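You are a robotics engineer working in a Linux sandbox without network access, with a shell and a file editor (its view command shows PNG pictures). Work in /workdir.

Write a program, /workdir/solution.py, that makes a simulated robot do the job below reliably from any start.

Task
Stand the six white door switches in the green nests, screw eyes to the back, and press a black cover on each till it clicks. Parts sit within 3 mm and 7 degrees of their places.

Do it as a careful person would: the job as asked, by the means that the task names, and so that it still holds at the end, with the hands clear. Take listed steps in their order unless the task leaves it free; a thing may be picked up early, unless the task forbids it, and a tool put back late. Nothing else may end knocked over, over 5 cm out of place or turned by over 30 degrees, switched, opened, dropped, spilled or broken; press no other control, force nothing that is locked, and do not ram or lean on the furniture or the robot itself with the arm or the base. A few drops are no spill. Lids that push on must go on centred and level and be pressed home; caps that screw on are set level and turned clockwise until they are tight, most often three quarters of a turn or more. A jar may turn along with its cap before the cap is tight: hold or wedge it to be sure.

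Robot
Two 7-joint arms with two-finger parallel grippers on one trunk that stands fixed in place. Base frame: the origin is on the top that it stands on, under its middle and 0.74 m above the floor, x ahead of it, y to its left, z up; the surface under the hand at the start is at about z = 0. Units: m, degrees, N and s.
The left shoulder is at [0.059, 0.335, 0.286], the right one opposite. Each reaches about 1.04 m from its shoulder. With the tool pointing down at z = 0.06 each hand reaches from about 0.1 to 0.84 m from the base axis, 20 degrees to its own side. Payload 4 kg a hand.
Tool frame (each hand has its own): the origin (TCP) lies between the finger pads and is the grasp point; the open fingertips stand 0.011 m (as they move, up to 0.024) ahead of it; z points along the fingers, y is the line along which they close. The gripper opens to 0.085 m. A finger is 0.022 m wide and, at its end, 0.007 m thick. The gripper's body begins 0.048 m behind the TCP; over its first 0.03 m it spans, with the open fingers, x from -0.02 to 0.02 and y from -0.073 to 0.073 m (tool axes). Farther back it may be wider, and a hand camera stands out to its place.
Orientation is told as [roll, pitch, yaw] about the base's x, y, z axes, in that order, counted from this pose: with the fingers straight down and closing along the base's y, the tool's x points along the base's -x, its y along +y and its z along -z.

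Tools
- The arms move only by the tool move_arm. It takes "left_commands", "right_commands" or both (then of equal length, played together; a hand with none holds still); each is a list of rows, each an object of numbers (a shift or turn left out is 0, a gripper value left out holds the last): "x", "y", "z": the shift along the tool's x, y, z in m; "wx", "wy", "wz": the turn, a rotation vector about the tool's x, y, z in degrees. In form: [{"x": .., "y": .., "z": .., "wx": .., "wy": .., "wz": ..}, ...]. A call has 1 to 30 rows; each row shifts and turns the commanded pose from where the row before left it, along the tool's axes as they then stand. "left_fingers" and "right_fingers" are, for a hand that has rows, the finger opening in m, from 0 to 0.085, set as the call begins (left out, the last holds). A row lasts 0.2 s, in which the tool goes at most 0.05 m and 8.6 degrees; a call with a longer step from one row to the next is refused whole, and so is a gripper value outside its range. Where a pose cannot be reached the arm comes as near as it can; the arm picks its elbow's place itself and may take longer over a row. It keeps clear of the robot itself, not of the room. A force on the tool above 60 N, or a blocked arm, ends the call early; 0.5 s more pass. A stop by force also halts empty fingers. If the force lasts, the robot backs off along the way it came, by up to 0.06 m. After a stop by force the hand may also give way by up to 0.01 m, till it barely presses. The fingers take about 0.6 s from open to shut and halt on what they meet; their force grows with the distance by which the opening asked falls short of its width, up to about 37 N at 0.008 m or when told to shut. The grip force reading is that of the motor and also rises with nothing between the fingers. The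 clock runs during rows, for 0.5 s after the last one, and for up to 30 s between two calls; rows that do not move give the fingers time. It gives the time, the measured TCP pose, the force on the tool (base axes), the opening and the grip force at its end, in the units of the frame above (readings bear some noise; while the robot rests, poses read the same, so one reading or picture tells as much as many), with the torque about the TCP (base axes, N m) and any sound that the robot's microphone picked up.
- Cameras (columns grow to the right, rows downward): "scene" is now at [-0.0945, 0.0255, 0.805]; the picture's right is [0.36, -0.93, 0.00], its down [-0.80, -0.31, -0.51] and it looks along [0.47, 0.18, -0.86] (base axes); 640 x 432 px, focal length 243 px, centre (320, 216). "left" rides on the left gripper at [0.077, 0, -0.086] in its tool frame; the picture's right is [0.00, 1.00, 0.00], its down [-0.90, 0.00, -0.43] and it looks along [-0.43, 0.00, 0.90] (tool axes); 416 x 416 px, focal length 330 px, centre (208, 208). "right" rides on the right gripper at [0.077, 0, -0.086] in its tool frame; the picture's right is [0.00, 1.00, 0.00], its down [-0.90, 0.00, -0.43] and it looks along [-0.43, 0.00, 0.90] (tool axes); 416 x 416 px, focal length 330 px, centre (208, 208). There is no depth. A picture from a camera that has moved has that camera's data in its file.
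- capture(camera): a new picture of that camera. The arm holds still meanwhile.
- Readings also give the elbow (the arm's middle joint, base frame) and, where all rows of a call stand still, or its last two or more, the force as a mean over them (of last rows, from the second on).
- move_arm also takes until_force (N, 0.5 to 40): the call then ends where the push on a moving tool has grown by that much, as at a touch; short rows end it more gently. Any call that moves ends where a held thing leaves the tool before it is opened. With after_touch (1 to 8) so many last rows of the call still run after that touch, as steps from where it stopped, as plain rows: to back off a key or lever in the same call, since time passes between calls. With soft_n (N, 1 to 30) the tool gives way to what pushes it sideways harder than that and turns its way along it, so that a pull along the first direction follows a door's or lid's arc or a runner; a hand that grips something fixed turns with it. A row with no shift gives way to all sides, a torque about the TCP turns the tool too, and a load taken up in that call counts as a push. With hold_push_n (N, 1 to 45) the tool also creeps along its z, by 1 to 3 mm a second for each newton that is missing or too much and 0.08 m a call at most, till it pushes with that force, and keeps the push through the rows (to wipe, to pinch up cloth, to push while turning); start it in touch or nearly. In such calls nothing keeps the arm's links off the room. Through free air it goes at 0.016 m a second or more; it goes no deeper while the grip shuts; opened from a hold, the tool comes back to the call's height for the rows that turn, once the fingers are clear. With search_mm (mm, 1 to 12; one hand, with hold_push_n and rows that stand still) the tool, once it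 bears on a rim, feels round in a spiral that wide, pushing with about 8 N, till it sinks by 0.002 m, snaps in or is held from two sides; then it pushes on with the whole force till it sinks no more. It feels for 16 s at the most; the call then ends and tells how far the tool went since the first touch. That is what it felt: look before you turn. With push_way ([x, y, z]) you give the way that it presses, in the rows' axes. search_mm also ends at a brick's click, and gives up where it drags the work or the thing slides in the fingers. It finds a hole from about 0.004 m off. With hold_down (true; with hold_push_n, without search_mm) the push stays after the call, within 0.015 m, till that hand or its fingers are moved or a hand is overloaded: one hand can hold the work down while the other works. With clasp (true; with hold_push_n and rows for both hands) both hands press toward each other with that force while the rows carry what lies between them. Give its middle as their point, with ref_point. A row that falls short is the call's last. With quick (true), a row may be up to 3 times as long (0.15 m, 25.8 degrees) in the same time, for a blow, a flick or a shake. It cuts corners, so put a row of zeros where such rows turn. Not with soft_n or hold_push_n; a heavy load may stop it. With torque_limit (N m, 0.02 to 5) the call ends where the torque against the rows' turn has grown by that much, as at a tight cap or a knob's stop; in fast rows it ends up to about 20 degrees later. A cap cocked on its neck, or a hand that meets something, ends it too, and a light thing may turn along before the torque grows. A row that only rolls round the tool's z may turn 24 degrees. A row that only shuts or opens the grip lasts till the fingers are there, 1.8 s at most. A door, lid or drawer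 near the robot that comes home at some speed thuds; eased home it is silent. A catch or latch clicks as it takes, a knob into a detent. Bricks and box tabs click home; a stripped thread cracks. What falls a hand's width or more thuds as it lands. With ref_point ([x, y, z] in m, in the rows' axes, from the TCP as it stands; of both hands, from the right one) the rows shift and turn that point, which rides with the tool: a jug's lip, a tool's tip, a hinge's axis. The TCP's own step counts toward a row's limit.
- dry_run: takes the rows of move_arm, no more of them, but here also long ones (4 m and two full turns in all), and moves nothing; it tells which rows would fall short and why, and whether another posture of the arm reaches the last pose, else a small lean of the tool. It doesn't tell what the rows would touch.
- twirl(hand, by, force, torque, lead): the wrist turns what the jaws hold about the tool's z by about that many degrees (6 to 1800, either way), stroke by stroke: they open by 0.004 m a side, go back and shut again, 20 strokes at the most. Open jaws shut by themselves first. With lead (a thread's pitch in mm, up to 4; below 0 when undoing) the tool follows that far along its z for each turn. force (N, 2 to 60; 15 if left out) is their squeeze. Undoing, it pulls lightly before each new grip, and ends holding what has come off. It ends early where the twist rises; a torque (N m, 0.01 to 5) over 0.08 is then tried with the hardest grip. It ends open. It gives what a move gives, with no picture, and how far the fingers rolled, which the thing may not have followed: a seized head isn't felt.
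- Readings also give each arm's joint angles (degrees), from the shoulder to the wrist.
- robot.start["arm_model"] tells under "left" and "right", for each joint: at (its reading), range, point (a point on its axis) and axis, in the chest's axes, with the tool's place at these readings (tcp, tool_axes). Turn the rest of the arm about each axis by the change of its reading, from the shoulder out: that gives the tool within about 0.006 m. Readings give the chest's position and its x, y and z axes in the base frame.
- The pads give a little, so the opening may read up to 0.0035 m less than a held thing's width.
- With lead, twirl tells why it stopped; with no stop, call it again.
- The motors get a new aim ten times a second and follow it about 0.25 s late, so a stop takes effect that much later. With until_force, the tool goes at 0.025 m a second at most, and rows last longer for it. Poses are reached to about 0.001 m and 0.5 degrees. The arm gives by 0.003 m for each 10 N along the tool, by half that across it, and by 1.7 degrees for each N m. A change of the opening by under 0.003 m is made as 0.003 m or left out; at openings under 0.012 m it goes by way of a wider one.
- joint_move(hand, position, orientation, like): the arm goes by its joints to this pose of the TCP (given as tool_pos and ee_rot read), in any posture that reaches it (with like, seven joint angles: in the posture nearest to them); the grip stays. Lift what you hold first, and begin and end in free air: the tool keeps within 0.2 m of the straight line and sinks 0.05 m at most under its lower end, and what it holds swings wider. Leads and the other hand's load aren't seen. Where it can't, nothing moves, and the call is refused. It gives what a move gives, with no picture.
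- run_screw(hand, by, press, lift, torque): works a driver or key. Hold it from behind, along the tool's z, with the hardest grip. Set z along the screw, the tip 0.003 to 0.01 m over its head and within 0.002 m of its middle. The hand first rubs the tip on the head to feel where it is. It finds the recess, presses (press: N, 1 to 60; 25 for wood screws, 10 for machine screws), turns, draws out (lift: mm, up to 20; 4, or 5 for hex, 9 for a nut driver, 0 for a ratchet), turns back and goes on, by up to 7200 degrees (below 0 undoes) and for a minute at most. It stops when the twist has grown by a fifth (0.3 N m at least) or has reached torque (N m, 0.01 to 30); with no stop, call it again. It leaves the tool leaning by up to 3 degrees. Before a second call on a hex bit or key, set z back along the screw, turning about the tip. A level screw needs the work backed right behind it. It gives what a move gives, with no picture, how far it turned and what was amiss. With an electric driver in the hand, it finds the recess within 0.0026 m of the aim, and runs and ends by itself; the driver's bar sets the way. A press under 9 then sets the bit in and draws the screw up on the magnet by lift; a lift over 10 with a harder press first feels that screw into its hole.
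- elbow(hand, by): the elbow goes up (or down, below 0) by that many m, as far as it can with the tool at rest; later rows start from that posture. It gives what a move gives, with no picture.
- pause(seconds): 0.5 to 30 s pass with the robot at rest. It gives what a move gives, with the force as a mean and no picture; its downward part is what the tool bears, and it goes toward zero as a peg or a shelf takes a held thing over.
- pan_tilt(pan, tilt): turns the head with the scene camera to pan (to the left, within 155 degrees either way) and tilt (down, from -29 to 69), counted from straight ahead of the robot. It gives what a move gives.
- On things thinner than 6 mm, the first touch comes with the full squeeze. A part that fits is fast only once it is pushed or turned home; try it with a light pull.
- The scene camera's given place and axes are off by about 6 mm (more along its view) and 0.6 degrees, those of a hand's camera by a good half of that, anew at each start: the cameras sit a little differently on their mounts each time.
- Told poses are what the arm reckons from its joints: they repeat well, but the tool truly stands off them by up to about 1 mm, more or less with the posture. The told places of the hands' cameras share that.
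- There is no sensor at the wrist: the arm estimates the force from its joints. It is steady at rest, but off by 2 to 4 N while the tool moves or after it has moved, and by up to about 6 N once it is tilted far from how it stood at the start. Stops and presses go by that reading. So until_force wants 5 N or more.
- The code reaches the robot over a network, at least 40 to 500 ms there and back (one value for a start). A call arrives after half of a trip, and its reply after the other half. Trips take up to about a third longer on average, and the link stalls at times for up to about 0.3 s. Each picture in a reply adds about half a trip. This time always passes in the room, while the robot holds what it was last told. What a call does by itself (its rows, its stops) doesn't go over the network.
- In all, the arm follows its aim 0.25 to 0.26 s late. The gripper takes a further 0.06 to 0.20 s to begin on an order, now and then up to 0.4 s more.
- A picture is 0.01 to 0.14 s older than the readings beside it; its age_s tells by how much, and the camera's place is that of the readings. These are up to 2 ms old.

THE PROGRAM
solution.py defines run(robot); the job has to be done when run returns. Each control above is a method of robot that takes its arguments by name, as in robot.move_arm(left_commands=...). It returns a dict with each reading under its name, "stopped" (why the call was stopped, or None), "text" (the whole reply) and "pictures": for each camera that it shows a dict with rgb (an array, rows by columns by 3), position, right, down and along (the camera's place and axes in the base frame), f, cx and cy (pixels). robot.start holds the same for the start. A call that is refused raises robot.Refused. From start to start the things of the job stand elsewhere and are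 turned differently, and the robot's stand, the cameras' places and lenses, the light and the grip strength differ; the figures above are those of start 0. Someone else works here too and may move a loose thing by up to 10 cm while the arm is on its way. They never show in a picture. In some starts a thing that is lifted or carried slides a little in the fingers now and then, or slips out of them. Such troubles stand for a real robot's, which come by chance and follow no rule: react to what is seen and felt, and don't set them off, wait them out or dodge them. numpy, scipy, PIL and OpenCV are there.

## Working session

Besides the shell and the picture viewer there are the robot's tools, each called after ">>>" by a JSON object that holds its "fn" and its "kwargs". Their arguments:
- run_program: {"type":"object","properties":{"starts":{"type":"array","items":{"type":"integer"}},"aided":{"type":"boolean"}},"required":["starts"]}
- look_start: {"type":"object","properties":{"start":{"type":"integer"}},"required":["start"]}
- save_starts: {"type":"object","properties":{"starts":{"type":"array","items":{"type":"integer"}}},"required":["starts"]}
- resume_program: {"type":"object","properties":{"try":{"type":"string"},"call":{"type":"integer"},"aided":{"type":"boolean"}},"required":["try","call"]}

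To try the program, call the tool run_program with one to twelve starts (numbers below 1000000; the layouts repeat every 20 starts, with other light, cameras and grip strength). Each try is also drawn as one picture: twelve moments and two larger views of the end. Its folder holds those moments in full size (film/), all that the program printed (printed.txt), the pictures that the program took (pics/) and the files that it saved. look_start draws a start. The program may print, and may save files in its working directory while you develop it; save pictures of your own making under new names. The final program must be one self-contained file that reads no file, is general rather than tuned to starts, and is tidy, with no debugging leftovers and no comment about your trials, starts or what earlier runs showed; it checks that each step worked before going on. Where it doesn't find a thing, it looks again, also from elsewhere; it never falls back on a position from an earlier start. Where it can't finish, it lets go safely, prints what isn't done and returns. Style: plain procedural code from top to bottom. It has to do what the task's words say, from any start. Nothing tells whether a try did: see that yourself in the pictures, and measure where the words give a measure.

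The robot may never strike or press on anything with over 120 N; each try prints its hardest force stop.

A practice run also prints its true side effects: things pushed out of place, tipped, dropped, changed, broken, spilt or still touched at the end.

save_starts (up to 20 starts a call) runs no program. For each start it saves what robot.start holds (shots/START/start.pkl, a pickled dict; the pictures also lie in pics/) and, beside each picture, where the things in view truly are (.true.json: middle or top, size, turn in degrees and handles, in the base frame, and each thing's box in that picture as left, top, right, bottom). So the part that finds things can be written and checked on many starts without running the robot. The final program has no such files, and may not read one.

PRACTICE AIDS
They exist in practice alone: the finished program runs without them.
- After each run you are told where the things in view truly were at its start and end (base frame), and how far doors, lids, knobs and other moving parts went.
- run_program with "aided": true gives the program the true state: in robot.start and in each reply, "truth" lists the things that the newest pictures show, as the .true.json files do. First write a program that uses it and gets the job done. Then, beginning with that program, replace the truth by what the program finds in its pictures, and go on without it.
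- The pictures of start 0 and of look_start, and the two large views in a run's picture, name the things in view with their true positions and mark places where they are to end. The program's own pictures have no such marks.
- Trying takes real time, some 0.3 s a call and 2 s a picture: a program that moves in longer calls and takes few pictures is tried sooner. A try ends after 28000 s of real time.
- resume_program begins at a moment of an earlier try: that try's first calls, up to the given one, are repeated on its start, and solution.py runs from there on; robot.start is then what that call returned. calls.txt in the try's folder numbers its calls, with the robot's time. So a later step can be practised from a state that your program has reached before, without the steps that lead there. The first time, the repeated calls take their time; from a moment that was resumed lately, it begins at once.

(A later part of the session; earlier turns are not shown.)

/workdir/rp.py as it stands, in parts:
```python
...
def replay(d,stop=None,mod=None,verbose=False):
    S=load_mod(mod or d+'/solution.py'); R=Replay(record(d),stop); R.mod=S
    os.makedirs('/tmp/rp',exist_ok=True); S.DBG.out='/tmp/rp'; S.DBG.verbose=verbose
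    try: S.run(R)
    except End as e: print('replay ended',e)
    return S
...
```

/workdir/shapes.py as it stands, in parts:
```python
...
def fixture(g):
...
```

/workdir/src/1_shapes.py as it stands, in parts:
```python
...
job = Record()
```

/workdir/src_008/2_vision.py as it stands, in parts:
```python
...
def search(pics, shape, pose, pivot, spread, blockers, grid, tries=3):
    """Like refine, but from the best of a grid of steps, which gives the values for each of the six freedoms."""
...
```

```bash
cd /workdir && awk '$1>=232 && $1<=430' runs/009_start28/log.txt | grep -v " see " | cut -c1-200 | head -120
```

```text
232  542/ 44 PLAN cover right nest 3 part <206.9 215.9 0.8|-0.2 0.0 8.9> tool <204.0 215.6 26.7|-179.8 -0.0 -171.1> to <287.2 284.3 60.2|179.9 0.1 179.9> 22.4 37
238  556/ 44   grip 22.4 40.1 err (-0 -0.3 1)
243  568/ 45   in hand [0.69 (-0.6 -0 -0.5 0.1 -0 0)] [0.69 (-0.4 -0 -0.8 0.1 0.2 -0)] 
243  569/ 45   refit fixture 0.51 <318.8 230.2 0.5|0.1 -0.1 -0.1>
246  577/ 45     move right 5 {'until_force': 8} <287.5 284.2 61.9|179.9 0.1 179.9> err (-0.5 0 3.5) 0.3 F [-1.0 -1.5 5.1] w 22.4 None click
247  580/ 45     move right 4 {} <287.5 284.2 55.9|179.9 0.1 179.9> err (-0.1 0.7 8.7) 0.5 F [-1.9 -4.4 12.9] w 22.4 None 
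247  580/ 45   press 6 (-0.1 0.7 4.7) [-1.9 -4.4 12.9] click
248  582/ 45     move right 2 {} <287.5 284.2 52.9|179.9 0.1 179.9> err (0.1 1.1 11.6) 0.6 F [-1.6 -3.8 15.3] w 22.4 None 
248  582/ 45   press 9 (0.1 1.1 4.6) [-1.6 -3.8 15.3] click
249  585/ 45     move right 3 {} <287.5 284.2 49.9|179.9 0.1 179.9> err (0.5 1.6 14.2) 0.7 F [-2.0 -5.5 19.3] w 22.4 None 
249  585/ 45   press 12 (0.5 1.6 4.2) [-2.0 -5.5 19.3] click
250  587/ 45     move right 2 {} <287.5 284.2 46.9|179.9 0.1 179.9> err (0.7 1.7 16.9) 0.7 F [-1.9 -6.6 23.2] w 22.4 None 
250  587/ 45   press 15 (0.7 1.7 3.9) [-1.9 -6.6 23.2] click
251  589/ 45     move right 2 {} <287.5 284.2 43.9|179.9 0.1 179.9> err (1.5 1.5 18.4) 0.9 F [-1.5 -8.2 26.7] w 22.4 None 
251  589/ 45   press 18 (1.5 1.5 2.4) [-1.5 -8.2 26.7] click
252  591/ 45     move right 2 {} <287.5 284.2 40.9|179.9 0.1 179.9> err (1.9 1.6 20.9) 1.0 F [-2.0 -8.9 29.4] w 22.4 None 
252  591/ 45   press 21 (1.9 1.6 1.9) [-2.0 -8.9 29.4] click
253  593/ 45     move right 2 {} <287.5 284.2 37.9|179.9 0.1 179.9> err (2.4 2.1 23.8) 0.9 F [-2.4 -10.8 33.8] w 22.4 None 
253  593/ 45   press 24 (2.4 2.1 1.8) [-2.4 -10.8 33.8] click
254  596/ 45     move right 2 {} <287.5 284.2 34.9|179.9 0.1 179.9> err (2.8 2.1 26.6) 0.9 F [-1.3 -12.0 36.1] w 22.4 None 
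254  596/ 45   press 27 (2.8 2.1 1.6) [-1.3 -12.0 36.1] click
255  600/ 45     move right 6 {} <287.5 284.2 61.5|179.9 0.1 179.9> err (1.6 0.3 1.8) 0.5 F [2.0 0.9 3.7] w 22.4 None 
257  604/ 45   in hand [0.39 (0.2 -0.2 0.1 0 -0 0.1)] [0.68 (-0.5 -0 -1.7 0.2 7.1 -0.1)] SLID
257  604/ 45   refit fixture 0.49 <319.4 230.2 0.9|0.0 -0.1 0.0>
260  610/ 46   in hand [0.68 (0 0 -0 0.2 -0 -0.1)] [0.69 (0.1 0 -0 0.2 0.2 -0.1)] 
260  610/ 46   refit fixture 0.52 <319.3 230.2 1.0|0.0 -0.1 0.0>
263  617/ 46     move right 5 {'until_force': 8} <287.1 284.0 60.9|179.5 7.1 179.8> err (-0.1 0.5 3.2) 0.3 F [0.5 0.1 5.1] w 22.4 None click
264  620/ 46     move right 5 {} <287.1 284.0 54.9|179.5 7.1 179.8> err (0.4 1.6 8.7) 0.4 F [1.1 -2.3 12.6] w 22.4 None 
264  620/ 46   press 6 (0.4 1.6 4.7) [1.1 -2.3 12.6] click
265  622/ 46     move right 2 {} <287.1 284.0 51.9|179.5 7.1 179.8> err (1.1 1.8 11.4) 0.4 F [0.7 -3.0 15.1] w 22.4 None 
265  622/ 46   press 9 (1.1 1.8 4.4) [0.7 -3.0 15.1] click
266  624/ 46     move right 2 {} <287.1 284.0 48.9|179.5 7.1 179.8> err (1.3 2.2 14.1) 0.3 F [0.9 -3.9 18.9] w 22.4 None 
266  624/ 46   press 12 (1.3 2.2 4.1) [0.9 -3.9 18.9] click
267  627/ 46     move right 3 {} <287.1 284.0 45.9|179.5 7.1 179.8> err (1.5 2.9 17) 0.3 F [0.1 -4.5 22.8] w 22.4 None 
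267  627/ 46   press 15 (1.5 2.9 4) [0.1 -4.5 22.8] click
268  631/ 46     move right 3 {} <287.1 284.0 42.9|179.5 7.1 179.8> err (1.7 3.2 19.8) 0.5 F [0.3 -5.8 26.7] w 22.4 None 
268  631/ 46   press 18 (1.7 3.2 3.8) [0.3 -5.8 26.7] click
269  634/ 46     move right 2 {} <287.1 284.0 39.9|179.5 7.1 179.8> err (1.9 3.4 22.7) 0.6 F [-0.4 -7.7 31.1] w 22.4 None 
269  634/ 46   press 21 (1.9 3.4 3.7) [-0.4 -7.7 31.1] click
270  637/ 46     move right 3 {} <287.1 284.0 36.9|179.5 7.1 179.8> err (1.8 3.5 25.7) 0.6 F [-1.4 -9.8 35.5] w 22.4 None 
270  637/ 46   press 24 (1.8 3.5 3.7) [-1.4 -9.8 35.5] click
271  640/ 46     move right 6 {} <287.1 284.0 62.6|179.5 7.1 179.8> err (1 1.4 2) 0.2 F [2.3 3.0 2.8] w 22.4 None 
273  645/ 47   in hand [0.58 (-0.5 0.1 -0.5 0.2 0.2 -0.1)] [0.69 (-0.1 0 -0.2 0.3 2.5 -0)] SLID
273  645/ 47   refit fixture 0.52 <319.2 230.2 1.2|0.0 -0.1 0.0>
276  653/ 47   in hand [0.7 (0 -0 -0 0.3 -0 0)] [0.71 (0.1 -0 -0.1 0.3 0.1 -0)] 
276  654/ 48   refit fixture 0.52 <319.3 230.2 -0.1|0.0 -0.1 0.0>
279  661/ 48     move right 5 {'until_force': 8} <283.1 283.9 59.4|179.2 9.6 179.9> err (0.3 0.9 3) 0.2 F [1.1 -0.4 5.6] w 22.4 None click
280  664/ 48     move right 5 {} <283.1 283.9 53.4|179.2 9.6 179.9> err (0.3 1.3 8.8) 0.3 F [0.3 -2.9 14.2] w 22.4 None 
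280  664/ 48   press 6 (0.3 1.3 4.8) [0.3 -2.9 14.2] click
281  667/ 48     move right 3 {} <283.1 283.9 50.4|179.2 9.6 179.9> err (0.4 1.6 11.9) 0.3 F [-0.3 -4.5 18.5] w 22.4 None 
281  667/ 48   press 9 (0.4 1.6 4.9) [-0.3 -4.5 18.5] click
282  670/ 48     move right 3 {} <283.1 283.9 47.4|179.2 9.6 179.9> err (0.3 2.1 14.9) 0.2 F [-1.0 -6.3 22.7] w 22.4 None 
282  670/ 48   press 12 (0.3 2.1 4.9) [-1.0 -6.3 22.7] click
283  673/ 48     move right 3 {} <283.1 283.9 44.4|179.2 9.6 179.9> err (0.3 2.4 17.7) 0.6 F [-1.5 -6.6 26.6] w 22.4 None 
283  673/ 48   press 15 (0.3 2.4 4.7) [-1.5 -6.6 26.6] click
284  676/ 48     move right 3 {} <283.1 283.9 41.4|179.2 9.6 179.9> err (0.6 2.7 20.7) 0.5 F [-2.5 -8.1 29.9] w 22.4 None 
284  676/ 48   press 18 (0.6 2.7 4.7) [-2.5 -8.1 29.9] click
285  678/ 48     move right 2 {} <283.1 283.9 38.4|179.2 9.6 179.9> err (0.7 3 23.6) 0.5 F [-3.3 -10.0 34.2] w 22.4 None 
285  678/ 48   press 21 (0.7 3 4.6) [-3.3 -10.0 34.2] click
286  682/ 48     move right 5 {} <283.1 283.9 62.0|179.2 9.6 179.9> err (-0.2 1.7 1.3) 0.2 F [1.9 1.9 3.0] w 22.4 None 
287  684/ 48     move right 2 {} <283.1 283.9 76.4|179.2 9.6 179.9> err (-0.8 0.3 -1.4) 0.2 F [2.2 -1.4 -1.3] w 22.4 None 
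289  688/ 48   in hand [0.68 (-0.2 0 -0 0.3 0.4 0.1)] [0.7 (-0 -0 -0.1 0.3 0.7 0.1)] 
289  688/ 48   refit fixture 0.54 <319.4 230.2 1.1|-0.0 -0.2 0.0>
292  694/ 49   in hand [0.66 (-0.1 0 -0 0.3 0.3 0.1)] [0.68 (0.1 -0 -0.4 0.3 0.8 0)] 
292  694/ 49   refit fixture 0.52 <319.3 230.2 0.9|0.0 -0.2 0.0>
295  703/ 49     move right 5 {'until_force': 8} <287.4 283.9 60.4|179.2 10.0 179.9> err (0.1 1.2 3.8) 0.2 F [0.1 0.2 2.7] w 22.4 stopped in row 5 (right hand): the force on the tool changed by as muc
296  706/ 49     move right 4 {} <287.5 285.1 58.2|179.2 10.2 179.9> err (0 0.2 5) 0.3 F [-0.2 -0.4 7.9] w 22.4 None 
296  706/ 49   press 6 (0.1 1.4 4.8) [-0.2 -0.4 7.9] click, click
297  709/ 49     move right 3 {} <287.5 285.1 55.2|179.2 10.2 179.9> err (0 0.8 7.7) 0.4 F [-0.8 -2.2 12.0] w 22.4 None 
297  709/ 49   press 9 (0.1 2 4.5) [-0.8 -2.2 12.0] click, click
298  712/ 49     move right 3 {} <287.5 285.1 52.2|179.2 10.2 179.9> err (0.3 0.9 10.4) 0.4 F [0.2 -3.1 15.9] w 22.4 None 
298  712/ 49   press 12 (0.4 2.1 4.2) [0.2 -3.1 15.9] click, click
299  714/ 49     move right 2 {} <287.5 285.1 49.2|179.2 10.2 179.9> err (0.4 1.3 13.2) 0.4 F [-0.5 -4.8 19.9] w 22.4 None 
299  714/ 49   press 15 (0.5 2.5 4) [-0.5 -4.8 19.9] click, click
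300  717/ 49     move right 3 {} <287.5 285.1 46.2|179.2 10.2 179.9> err (0.3 1.7 16) 0.5 F [-1.8 -5.7 24.0] w 22.4 None 
300  717/ 49   press 18 (0.4 2.9 3.8) [-1.8 -5.7 24.0] click, click
301  719/ 49     move right 2 {} <287.5 285.1 43.2|179.2 10.2 179.9> err (0.3 2 18.9) 0.5 F [-2.3 -7.2 26.9] w 22.4 None 
301  719/ 49   press 21 (0.4 3.2 3.7) [-2.3 -7.2 26.9] click, click
302  722/ 49     move right 3 {} <287.5 285.1 40.2|179.2 10.2 179.9> err (0.2 2.1 21.7) 0.5 F [-3.2 -9.2 31.3] w 22.4 None 
302  722/ 49   press 24 (0.3 3.3 3.5) [-3.2 -9.2 31.3] click, click
303  725/ 49     move right 3 {} <287.5 285.1 37.2|179.2 10.2 179.9> err (0.2 2.2 24.6) 0.7 F [-3.0 -10.1 35.1] w 22.4 None 
303  725/ 49   press 27 (0.3 3.4 3.4) [-3.0 -10.1 35.1] click, click
304  729/ 49     move right 5 {} <287.5 285.1 61.8|179.2 10.2 179.9> err (0.3 1.1 1) 0.3 F [1.3 0.8 4.6] w 22.4 None 
305  731/ 49     move right 2 {} <287.4 283.9 77.4|179.2 10.0 179.9> err (-0.6 -0.5 -2.1) 0.2 F [1.6 0.0 -2.0] w 22.4 None 
307  736/ 50   in hand [0.57 (-0.7 0.1 -0.6 0.1 0.4 -0.1)] [0.69 (0.1 0 -0.7 0.2 3.2 -0.1)] SLID
307  736/ 50   refit fixture 0.53 <319.3 229.9 1.0|0.0 -0.2 0.0>
310  742/ 51   in hand [0.71 (-0 0 -0 0.3 -0.1 0)] [0.71 (-0 0 0 0.3 -0 0)] 
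310  742/ 51   refit fixture 0.6 <319.1 230.3 1.3|0.0 -0.2 0.1>
313  751/ 51     move right 5 {'until_force': 8} <280.6 283.9 59.8|179.0 12.8 179.8> err (-0.1 -0 2) 0.4 F [0.0 -0.6 3.3] w 22.4 None 
314  753/ 51     move right 4 {} <280.6 283.9 53.8|179.0 12.8 179.8> err (-0.1 0.4 7.6) 0.4 F [-2.4 -4.8 12.0] w 22.4 None 
314  753/ 51   press 6 (-0.1 0.4 3.6) [-2.4 -4.8 12.0] 
315  756/ 51     move right 3 {} <280.6 283.9 50.8|179.0 12.8 179.8> err (-0.1 0.5 10.5) 0.5 F [-3.1 -4.9 15.0] w 22.4 None 
315  756/ 51   press 9 (-0.1 0.5 3.5) [-3.1 -4.9 15.0] 
316  758/ 51     move right 3 {} <280.6 283.9 47.8|179.0 12.8 179.8> err (0.1 1 13.3) 0.5 F [-3.8 -6.6 19.4] w 22.4 None 
316  758/ 51   press 12 (0.1 1 3.3) [-3.8 -6.6 19.4] 
317  760/ 51     move right 2 {} <280.6 283.9 44.8|179.0 12.8 179.8> err (0.1 1.2 16.3) 0.6 F [-4.4 -8.6 23.8] w 22.4 None 
317  760/ 51   press 15 (0.1 1.2 3.3) [-4.4 -8.6 23.8] 
318  763/ 51     move right 3 {} <280.6 283.9 41.8|179.0 12.8 179.8> err (0.3 1.3 19.3) 0.5 F [-4.9 -10.9 28.5] w 22.4 None 
318  763/ 51   press 18 (0.3 1.3 3.3) [-4.9 -10.9 28.5] 
319  765/ 51     move right 2 {} <280.6 283.9 38.8|179.0 12.8 179.8> err (0.3 1.4 22.3) 0.5 F [-5.6 -12.9 32.8] w 22.4 None 
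319  765/ 51   press 21 (0.3 1.4 3.3) [-5.6 -12.9 32.8] 
320  768/ 51     move right 3 {} <280.6 283.9 35.8|179.0 12.8 179.8> err (0.3 1.5 25) 0.6 F [-6.4 -15.0 37.0] w 22.4 None 
320  768/ 51   press 24 (0.3 1.5 3) [-6.4 -15.0 37.0] 
326  784/ 51     move right 12 {'until_force': 8} <199.4 214.6 22.6|179.5 12.7 -171.4> err (-0 0.6 3.6) 0.2 F [0.7 -2.2 6.4] w 22.4 None 
327  786/ 51     move right 1 {'right_fingers': 0.037} <199.4 214.6 22.6|179.5 12.7 -171.4> err (-0 0.4 3.6) 0.2 F [1.4 -0.5 0.7] w 37.7 None 
328  787/ 51 DELIVERY FAILED
333  796/ 52 PLAN cover right nest 3 part <207.8 216.5 0.2|-0.0 -0.1 8.2> tool <204.7 216.0 26.0|-180.0 0.1 -171.8> to <288.2 284.3 59.9|180.0 0.2 -179.9> 22.4 37
340  806/ 52   grip 22.4 39.8 err (-0.6 0.4 0.5)
345  816/ 53   in hand [0.64 (0.1 0 -0.2 0 -0.2 -0.1)] [0.71 (1.2 -0 -1.6 0.1 0.2 -0.2)] 
345  816/ 53   refit fixture 0.76 <315.9 230.2 1.2|-0.0 -0.2 -0.1>
349  826/ 53     move right 4 {} <284.9 284.0 55.8|180.0 -0.0 179.8> err (0 0.9 5.1) 0.2 F [1.6 -1.7 5.6] w 22.4 None 
349  826/ 53   press 6 (0 0.9 1.1) [1.6 -1.7 5.6] 
350  828/ 53     move right 3 {} <284.9 284.0 52.8|180.0 -0.0 179.8> err (0.2 1.1 8) 0.3 F [1.8 -2.6 9.4] w 22.4 None 
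350  828/ 53   press 9 (0.2 1.1 1) [1.8 -2.6 9.4] 
351  830/ 53     move right 2 {} <284.9 284.0 49.8|180.0 -0.0 179.8> err (0.3 1.3 10.8) 0.3 F [1.4 -4.5 13.5] w 22.4 None 
351  830/ 53   press 12 (0.3 1.3 0.8) [1.4 -4.5 13.5] 
352  832/ 53     move right 2 {} <284.9 284.0 46.8|180.0 -0.0 179.8> err (0.6 1.7 13.5) 0.3 F [0.8 -6.3 17.5] w 22.4 None 
352  832/ 53   press 15 (0.6 1.7 0.5) [0.8 -6.3 17.5] 
353  834/ 53     move right 2 {} <284.9 284.0 43.8|180.0 -0.0 179.8> err (0.6 1.2 16) 0.2 F [-0.2 -8.8 21.7] w 22.4 None snap
353  834/ 53   press 18 (0.6 1.2 -0) [-0.2 -8.8 21.7] snap
```

```bash
cd /workdir && awk '$1>=150 && $1<=232' runs/009_start28/log.txt | grep -E "refit|in nest|PLAN|in hand" | cut -c1-160; echo ...; awk '$1>=354 && $1<=430' runs/009_start28/log.txt | grep -v " see " | cut -c1-200 | head -50; grep -h "refit fixture" runs/009_start*/log.txt | awk '{for(i=1;i<=NF;i++) if($i=="fixture") print int($(i+1)*20)/20}' | sort -n | uniq -c
```

```text
153  362/ 39   refit fixture 0.81 <316.4 229.8 0.2|0.0 -0.0 -0.1>
153  362/ 39   in nest switch 5 0.86 (0.54 0.54 -0.39 0.4 -2.05 -0.19)
156  371/ 39 PLAN cover left nest 1 part <484.4 473.6 0.0|0.3 -0.1 -146.7> tool <484.6 473.9 27.4|179.7 -9.9 33.4> to <362.3 229.7 60.7|180.0 -10.0 179.9> 22.4 
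169  404/ 40   in hand [0.63 (0.8 0 0.4 0.1 -0.3 -0.1)] [0.67 (0.8 0 0.8 0 -1.2 -0.1)] 
169  404/ 40   refit fixture 0.87 <316.8 229.8 0.4|-0.0 -0.0 -0.0>
178  423/ 40   refit fixture 0.82 <316.6 230.2 0.4|-0.0 -0.0 -0.0>
178  423/ 40   in nest cover 1 0.76 (-0.31 -0.21 1.34 -0.1 0.98 0.03)
179  424/ 41 PLAN cover left nest 2 part <377.9 388.2 -0.1|0.1 -0.7 -88.3> tool <377.7 391.5 25.7|179.9 0.7 91.7> to <359.7 176.2 59.3|-180.0 0.0 180.0> 22.4 37
193  461/ 42   in hand [0.62 (0.1 0.1 -0.1 0.2 -0.1 0.4)] [0.67 (1.1 0.1 -2.1 0.1 -0.2 -0.1)] 
193  461/ 42   refit fixture 0.88 <316.7 230.1 0.1|0.0 -0.0 0.0>
203  480/ 42   refit fixture 0.84 <316.6 230.0 0.2|0.1 -0.1 -0.0>
203  480/ 42   in nest cover 2 0.71 (0.41 -0.68 0.24 -1.02 -0.08 -0.66)
207  490/ 42 PLAN cover right nest 0 part <161.8 272.3 -0.2|-0.2 -0.1 -24.0> tool <159.1 273.6 25.7|179.8 -0.1 -24.0> to <359.8 283.9 59.2|-179.9 -0.1 -0.0> 22.
219  514/ 43   in hand [0.66 (-0 -0 -0.2 -0 0 0.1)] [0.66 (-0.5 0 0.1 0.1 2.5 -0)] 
219  514/ 43   refit fixture 0.71 <317.6 230.6 1.1|0.1 -0.1 -0.0>
231  541/ 43   refit fixture 0.73 <318.0 230.4 1.2|0.1 -0.1 -0.1>
231  541/ 44   in nest cover 0 0.71 (-0.54 0.36 -0.15 -0.26 0.07 0.03)
232  542/ 44 PLAN cover right nest 3 part <206.9 215.9 0.8|-0.2 0.0 8.9> tool <204.0 215.6 26.7|-179.8 -0.0 -171.1> to <287.2 284.3 60.2|179.9 0.1 179.9> 22.4 3
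...
357  841/ 53   refit fixture 0.71 <315.7 230.6 2.1|-0.0 -0.2 -0.0>
357  841/ 53   in nest cover 3 0.75 (-0.56 0.47 0.04 -0.36 0.62 -0.12)
360  850/ 54 PLAN cover left nest None part <148.6 491.6 -0.0|-0.3 -0.0 37.8> tool <144.8 488.9 27.9|-179.7 -15.0 -142.3> to <196.1 141.4 30.0|180.0 -15.0 180.0> 22.4 37
366  863/ 54   grip 22.4 40.1 err (0 -0 -0.3)
381  910/ 55 PLAN cover right nest 4 part <200.6 141.2 0.3|-0.1 -0.2 0.2> tool <197.5 141.2 26.1|-179.9 0.2 -179.8> to <285.5 230.6 59.4|-180.0 0.2 180.0> 22.4 37
387  921/ 55   grip 22.4 40.1 err (-0.7 -0.3 0.4)
393  934/ 56   in hand [0.7 (-0.1 -0 -0.5 0 -0.4 -0.1)] [0.75 (0.6 0 -1.7 -0.1 -0.1 -0.1)] 
393  934/ 56   refit fixture 0.34 <314.7 230.7 2.4|-0.0 -0.2 -0.2>
396  940/ 57   in hand [0.66 (-0.1 0 -0.4 0 -0.3 -0.1)] [0.72 (0.7 0 -1.8 -0 0.2 -0)] 
396  940/ 57   refit fixture 0.37 <313.7 229.8 2.2|-0.0 -0.2 -0.1>
399  947/ 58   in hand [0.63 (-0.1 -0 -0.4 -0 -0.3 -0)] [0.68 (0.7 0 -1.8 -0 -0.2 -0.1)] 
399  947/ 58   refit fixture 0.0 <313.7 229.8 2.2|-0.0 -0.2 -0.1>
403  960/ 58     move right 12 {'until_force': 8} <196.8 141.2 24.5|-179.9 0.2 -179.8> err (0.1 -0 2.5) 0.2 F [0.9 0.8 3.9] w 22.4 None 
404  962/ 58     move right 1 {'right_fingers': 0.037} <196.8 141.2 24.5|-179.9 0.2 -179.8> err (0 -0.1 2.4) 0.2 F [1.2 2.2 -0.5] w 37.7 None 
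405  963/ 58 DELIVERY FAILED
410  971/ 59 PLAN cover right nest 4 part <200.9 140.7 0.2|-0.0 -0.2 -0.0> tool <197.8 140.7 26.1|-180.0 0.2 180.0> to <289.3 229.8 49.6|-180.0 0.2 179.9> 22.4 37
417  981/ 60   grip 22.4 40.6 err (-0 0.3 -0.1)
423  993/ 60   in hand [0.68 (-0.1 0 -0.3 -0.1 -0.1 -0)] [0.72 (0.4 -0 -1.3 -0.1 -0.4 0)] 
423  993/ 61   refit fixture 0.0 <313.7 229.8 2.2|-0.0 -0.2 -0.1>
427 1006/ 61     move right 12 {'until_force': 8} <197.9 140.7 23.9|-180.0 0.2 180.0> err (0.5 -0.3 2.9) 0.2 F [0.5 0.3 1.2] w 22.4 stopped in row 12 (right hand): the force on the tool changed by as 
429 1009/ 61 DELIVERY FAILED
     24 0
      1 0.3
      1 0.35
      1 0.45
      7 0.5
      1 0.6
      5 0.7
     44 0.75
    119 0.8
    117 0.85
      9 0.9
```

```bash
cd /workdir && cat sheet.py; python3 -c "
import cv2,numpy as np
ims=[cv2.imread(f'runs/009_start28/fit_{n}.jpg') for n in (243,345,393,399)]
cv2.imwrite('v/a.png',np.vstack([np.hstack(ims[:2]),np.hstack(ims[2:])]))"; grep calibrate runs/009_start28/log.txt; cat runs/009_start28/printed.txt
```

```text
import sys,pickle,cv2,numpy as np
def load(p):
    if p.endswith('.pkl'): return pickle.load(open(p,'rb'))['rgb'][...,::-1].copy()
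    return cv2.imread(p)
def sheet(paths,out,cols=3,sc=1.5,crop=None,gamma=1.0,rot=False):
    ims=[]
    for p in paths:
        im=load(p)
        if crop: im=im[crop[1]:crop[3],crop[0]:crop[2]]
        im=(255*(im/255.)**gamma).astype(np.uint8)
        if rot: im=im[::-1,::-1]
        im=cv2.resize(im,None,fx=sc,fy=sc,interpolation=cv2.INTER_CUBIC)
        cv2.putText(im,p.split('/')[-1][:-4],(3,15),0,0.5,(0,0,255),1)
        ims.append(im)
    while len(ims)%cols: ims.append(np.zeros_like(ims[0]))
    cv2.imwrite(out,np.vstack([np.hstack(ims[i:i+cols]) for i in range(0,len(ims),cols)]))
  9   18/  2 calibrate left 39.4 (0.01 -0.48 1.64 0.04 -0.13 -0.08) 0.94
  9   19/  2 calibrate left 84.7 (0.1 -0.36 1.47 0.05 -0.17 -0.08) 0.81
 34  123/ 20 calibrate right 40.5 (-1.21 -0.42 0.21 -0.08 0.14 -0.26) 0.87
 34  128/ 21 calibrate right 85.3 (-1.23 -0.09 0.85 -0.03 0.14 -0.36) 0.94
6 of 6 switches stand in their nests, and 4 of 6 covers are pressed on.
```

View /workdir/v/a.png

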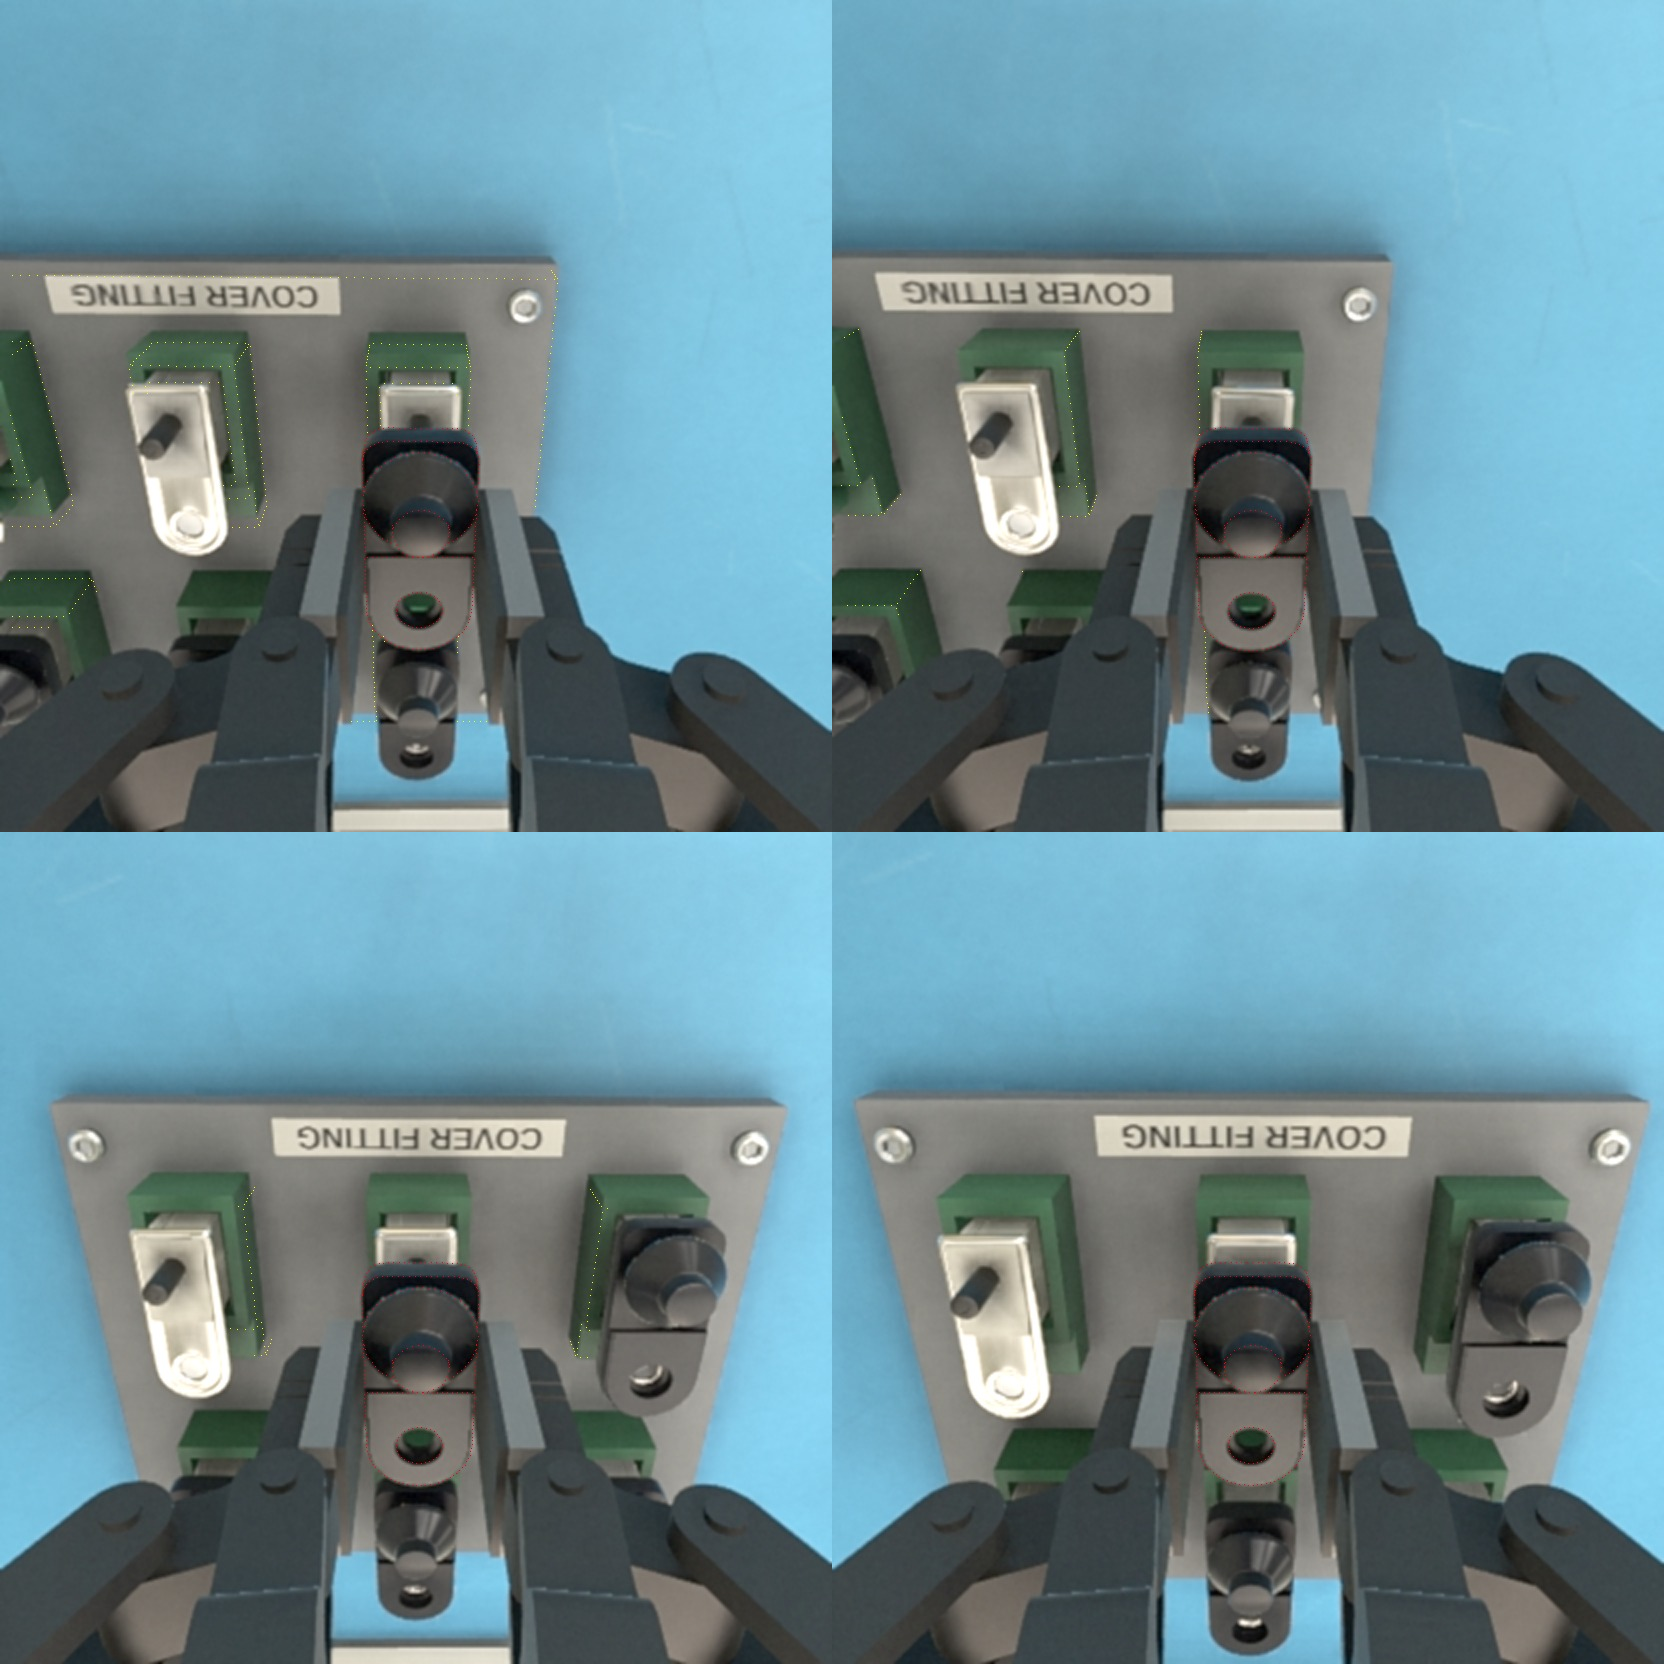

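```bash
cd /workdir && cat > t_x.py <<'E'
from rp import *
for n in (243,345,399):
    S=replay('runs/009_start28',n); R=S.job.fixture[:3,:3]; print(n,np.abs(R@R.T-np.eye(3)).max())
E
timeout 550 python3 t_x.py
```

```text
replay ended 244 move_arm
243 8.944176806968684e-07
replay ended 346 move_arm
345 0.017450759333224042
replay ended 400 move_arm
399 0.37831982445993506
```

```bash
cd /workdir && python3 -c "
import cv2,numpy as np
ims=[cv2.imread(f'runs/009_start34/fit_{n}.jpg') for n in (300,303,306,314)]
cv2.imwrite('v/a.png',cv2.resize(np.vstack([np.hstack(ims[:2]),np.hstack(ims[2:])]),None,fx=.75,fy=.75,interpolation=cv2.INTER_AREA))"; ls runs/009_start34/fit_3*; ls runs/009_start34/pics | tail -14
```

```text
runs/009_start34/fit_300.jpg
runs/009_start34/fit_303.jpg
runs/009_start34/fit_306.jpg
runs/009_start34/fit_314.jpg
runs/009_start34/fit_325.jpg
runs/009_start34/fit_331.jpg
runs/009_start34/fit_334.jpg
runs/009_start34/fit_340.jpg
runs/009_start34/fit_352.jpg
366_left.json
366_left.png
369_left.json
369_left.png
372_left.json
372_left.png
375_left.json
375_left.png
382_right.json
382_right.png
392_left.json
392_left.png
395_left.json
395_left.png
```

View /workdir/runs/009_start34/fit_325.jpg

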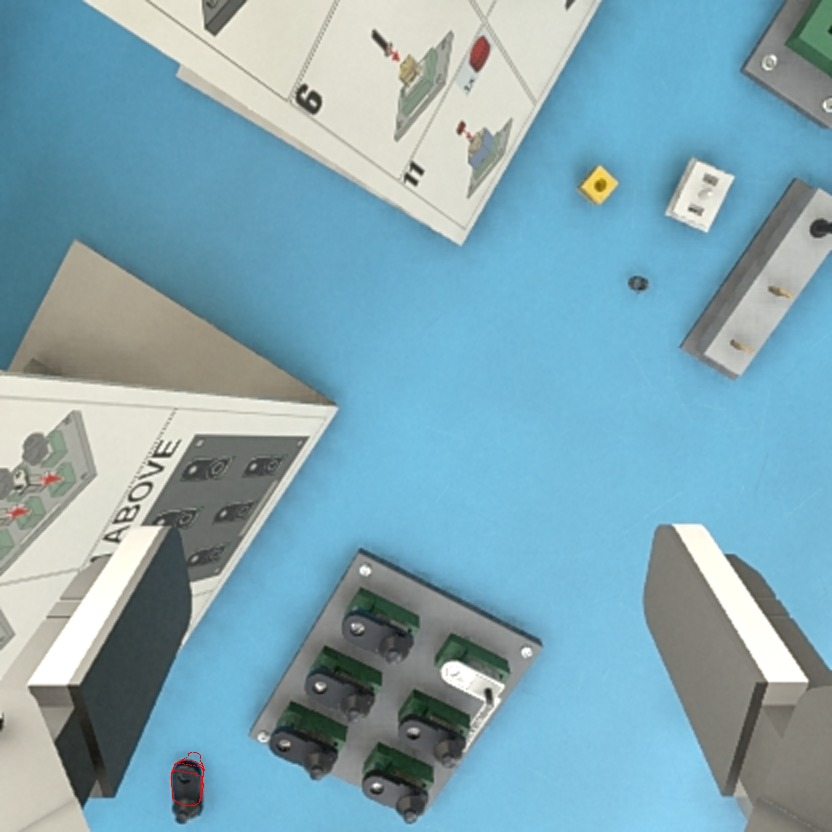

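```bash
cd /workdir && cat > t_stats.py <<'E'
import re,glob,sys,numpy as np
from collections import defaultdict
pat=sys.argv[1:] or ['runs/008_*','runs/009_*']
col=defaultdict(list); seqs=[]; nest=defaultdict(list); ins=[]
for d in sorted(sum((glob.glob(p) for p in pat),[])):
    cur=[]
    for l in open(d+'/log.txt'):
        g=re.search(r'see (\w+) (\S+) \[.*\((.*)\)\]',l)
        if g and float(g[2])>0.5: col[g[1]].append([float(x) for x in g[3].split()])
        g=re.search(r'press (\d+) \((.*)\) \[(.*)\] ?(.*)',l)
        if g:
            if g[1]=='6': cur=[]; seqs.append((d,cur))
            cur.append((*map(float,g[2].split()),float(g[3].split()[2]),'snap' in g[4],'click' in g[4]))
        g=re.search(r'in nest (\w+) \d (\S+) \((.*)\)',l)
        if g: nest[g[1]].append([float(g[2])]+[float(x) for x in g[3].split()])
        g=re.search(r'insert \((.*)\) \[(.*)\]',l)
        if g: ins.append([float(x) for x in (g[1]+' '+g[2]).split()])
np.set_printoptions(precision=2,suppress=True,linewidth=150)
for k,v in col.items(): print(k,len(v),np.percentile(v,[0,1,50,99,100],axis=0).T)
ok=[s for d,s in seqs if s[-1][4]]; bad=[(d,s) for d,s in seqs if not s[-1][4]]
print('snapped',len(ok),'first z',np.percentile([s[0][2] for s in ok],[0,5,50,95,99,100]),'F',np.percentile([s[-1][3] for s in ok],[0,5,50,95,100]),'steps',np.bincount([len(s) for s in ok]),'click',sum(s[-1][5] for s in ok))
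print('high',[[ (x[2],x[3]) for x in s] for s in ok if s[0][2]>2.3])
print('bad',[(d[-7:],s[0][2],s[-1][2]) for d,s in bad])
for k,v in nest.items(): print(k,len(v),'\n',np.percentile(v,[0,5,50,95,100],axis=0))
print('insert',len(ins),'\n',np.percentile(ins,[0,5,50,95,100],axis=0))
E
python3 t_stats.py
```

```text
cover 661 [[  7.   11.   29.   45.8  49. ]
 [ 24.   27.   46.   76.4  88. ]
 [ 32.   35.   61.  113.8 134. ]]
switch 615 [[ 65.    73.   103.   167.86 200.  ]
 [105.   114.42 161.   245.   263.  ]
 [147.   167.14 218.   296.   353.  ]]
snapped 69 first z [-0.2   0.34  1.1   2.06  2.6   2.6 ] F [ 9.5  17.04 21.6  25.72 27.6 ] steps [ 0  2 15 34 16  2] click 22
high [[(2.6, 13.8), (1.4, 18.3)], [(2.6, 8.3), (2.4, 13.9), (2.3, 18.0), (1.3, 22.2)], [(2.4, 13.6), (1.6, 18.4)]]
bad [('start28', 4.7, 1.6), ('start28', 4.7, 3.7), ('start28', 4.8, 4.6), ('start28', 4.8, 3.4), ('start28', 3.6, 3.0)]
switch 144 
 [[ 0.63 -0.84 -0.73 -1.1  -0.41 -2.49 -1.21]
 [ 0.72 -0.01 -0.56 -0.77 -0.17 -2.07 -0.52]
 [ 0.81  0.7   0.11 -0.35  0.15 -1.12  0.  ]
 [ 0.86  1.28  0.71  0.17  0.57 -0.38  0.55]
 [ 0.9   1.59  0.82  0.64  0.82  1.04  0.96]]
cover 133 
 [[ 0.63 -1.1  -0.94 -0.5  -1.27 -1.4  -1.9 ]
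 [ 0.66 -0.8  -0.66 -0.1  -0.92 -0.6  -0.61]
 [ 0.73 -0.08  0.15  0.72 -0.08  0.03 -0.07]
 [ 0.77  0.52  0.6   1.5   0.71  0.8   0.37]
 [ 0.79  0.67  0.72  1.83  1.16  1.88  1.58]]
insert 147 
 [[-1.2  -0.9  -1.   -3.9  -4.2  -1.7 ]
 [-0.47 -0.5  -0.7  -2.6  -2.37  0.6 ]
 [ 0.1   0.   -0.3  -0.3  -0.1   4.  ]
 [ 0.6   0.6   0.27  2.    2.14  7.37]
 [ 1.4   0.9   4.7   3.5   3.    8.2 ]]
```

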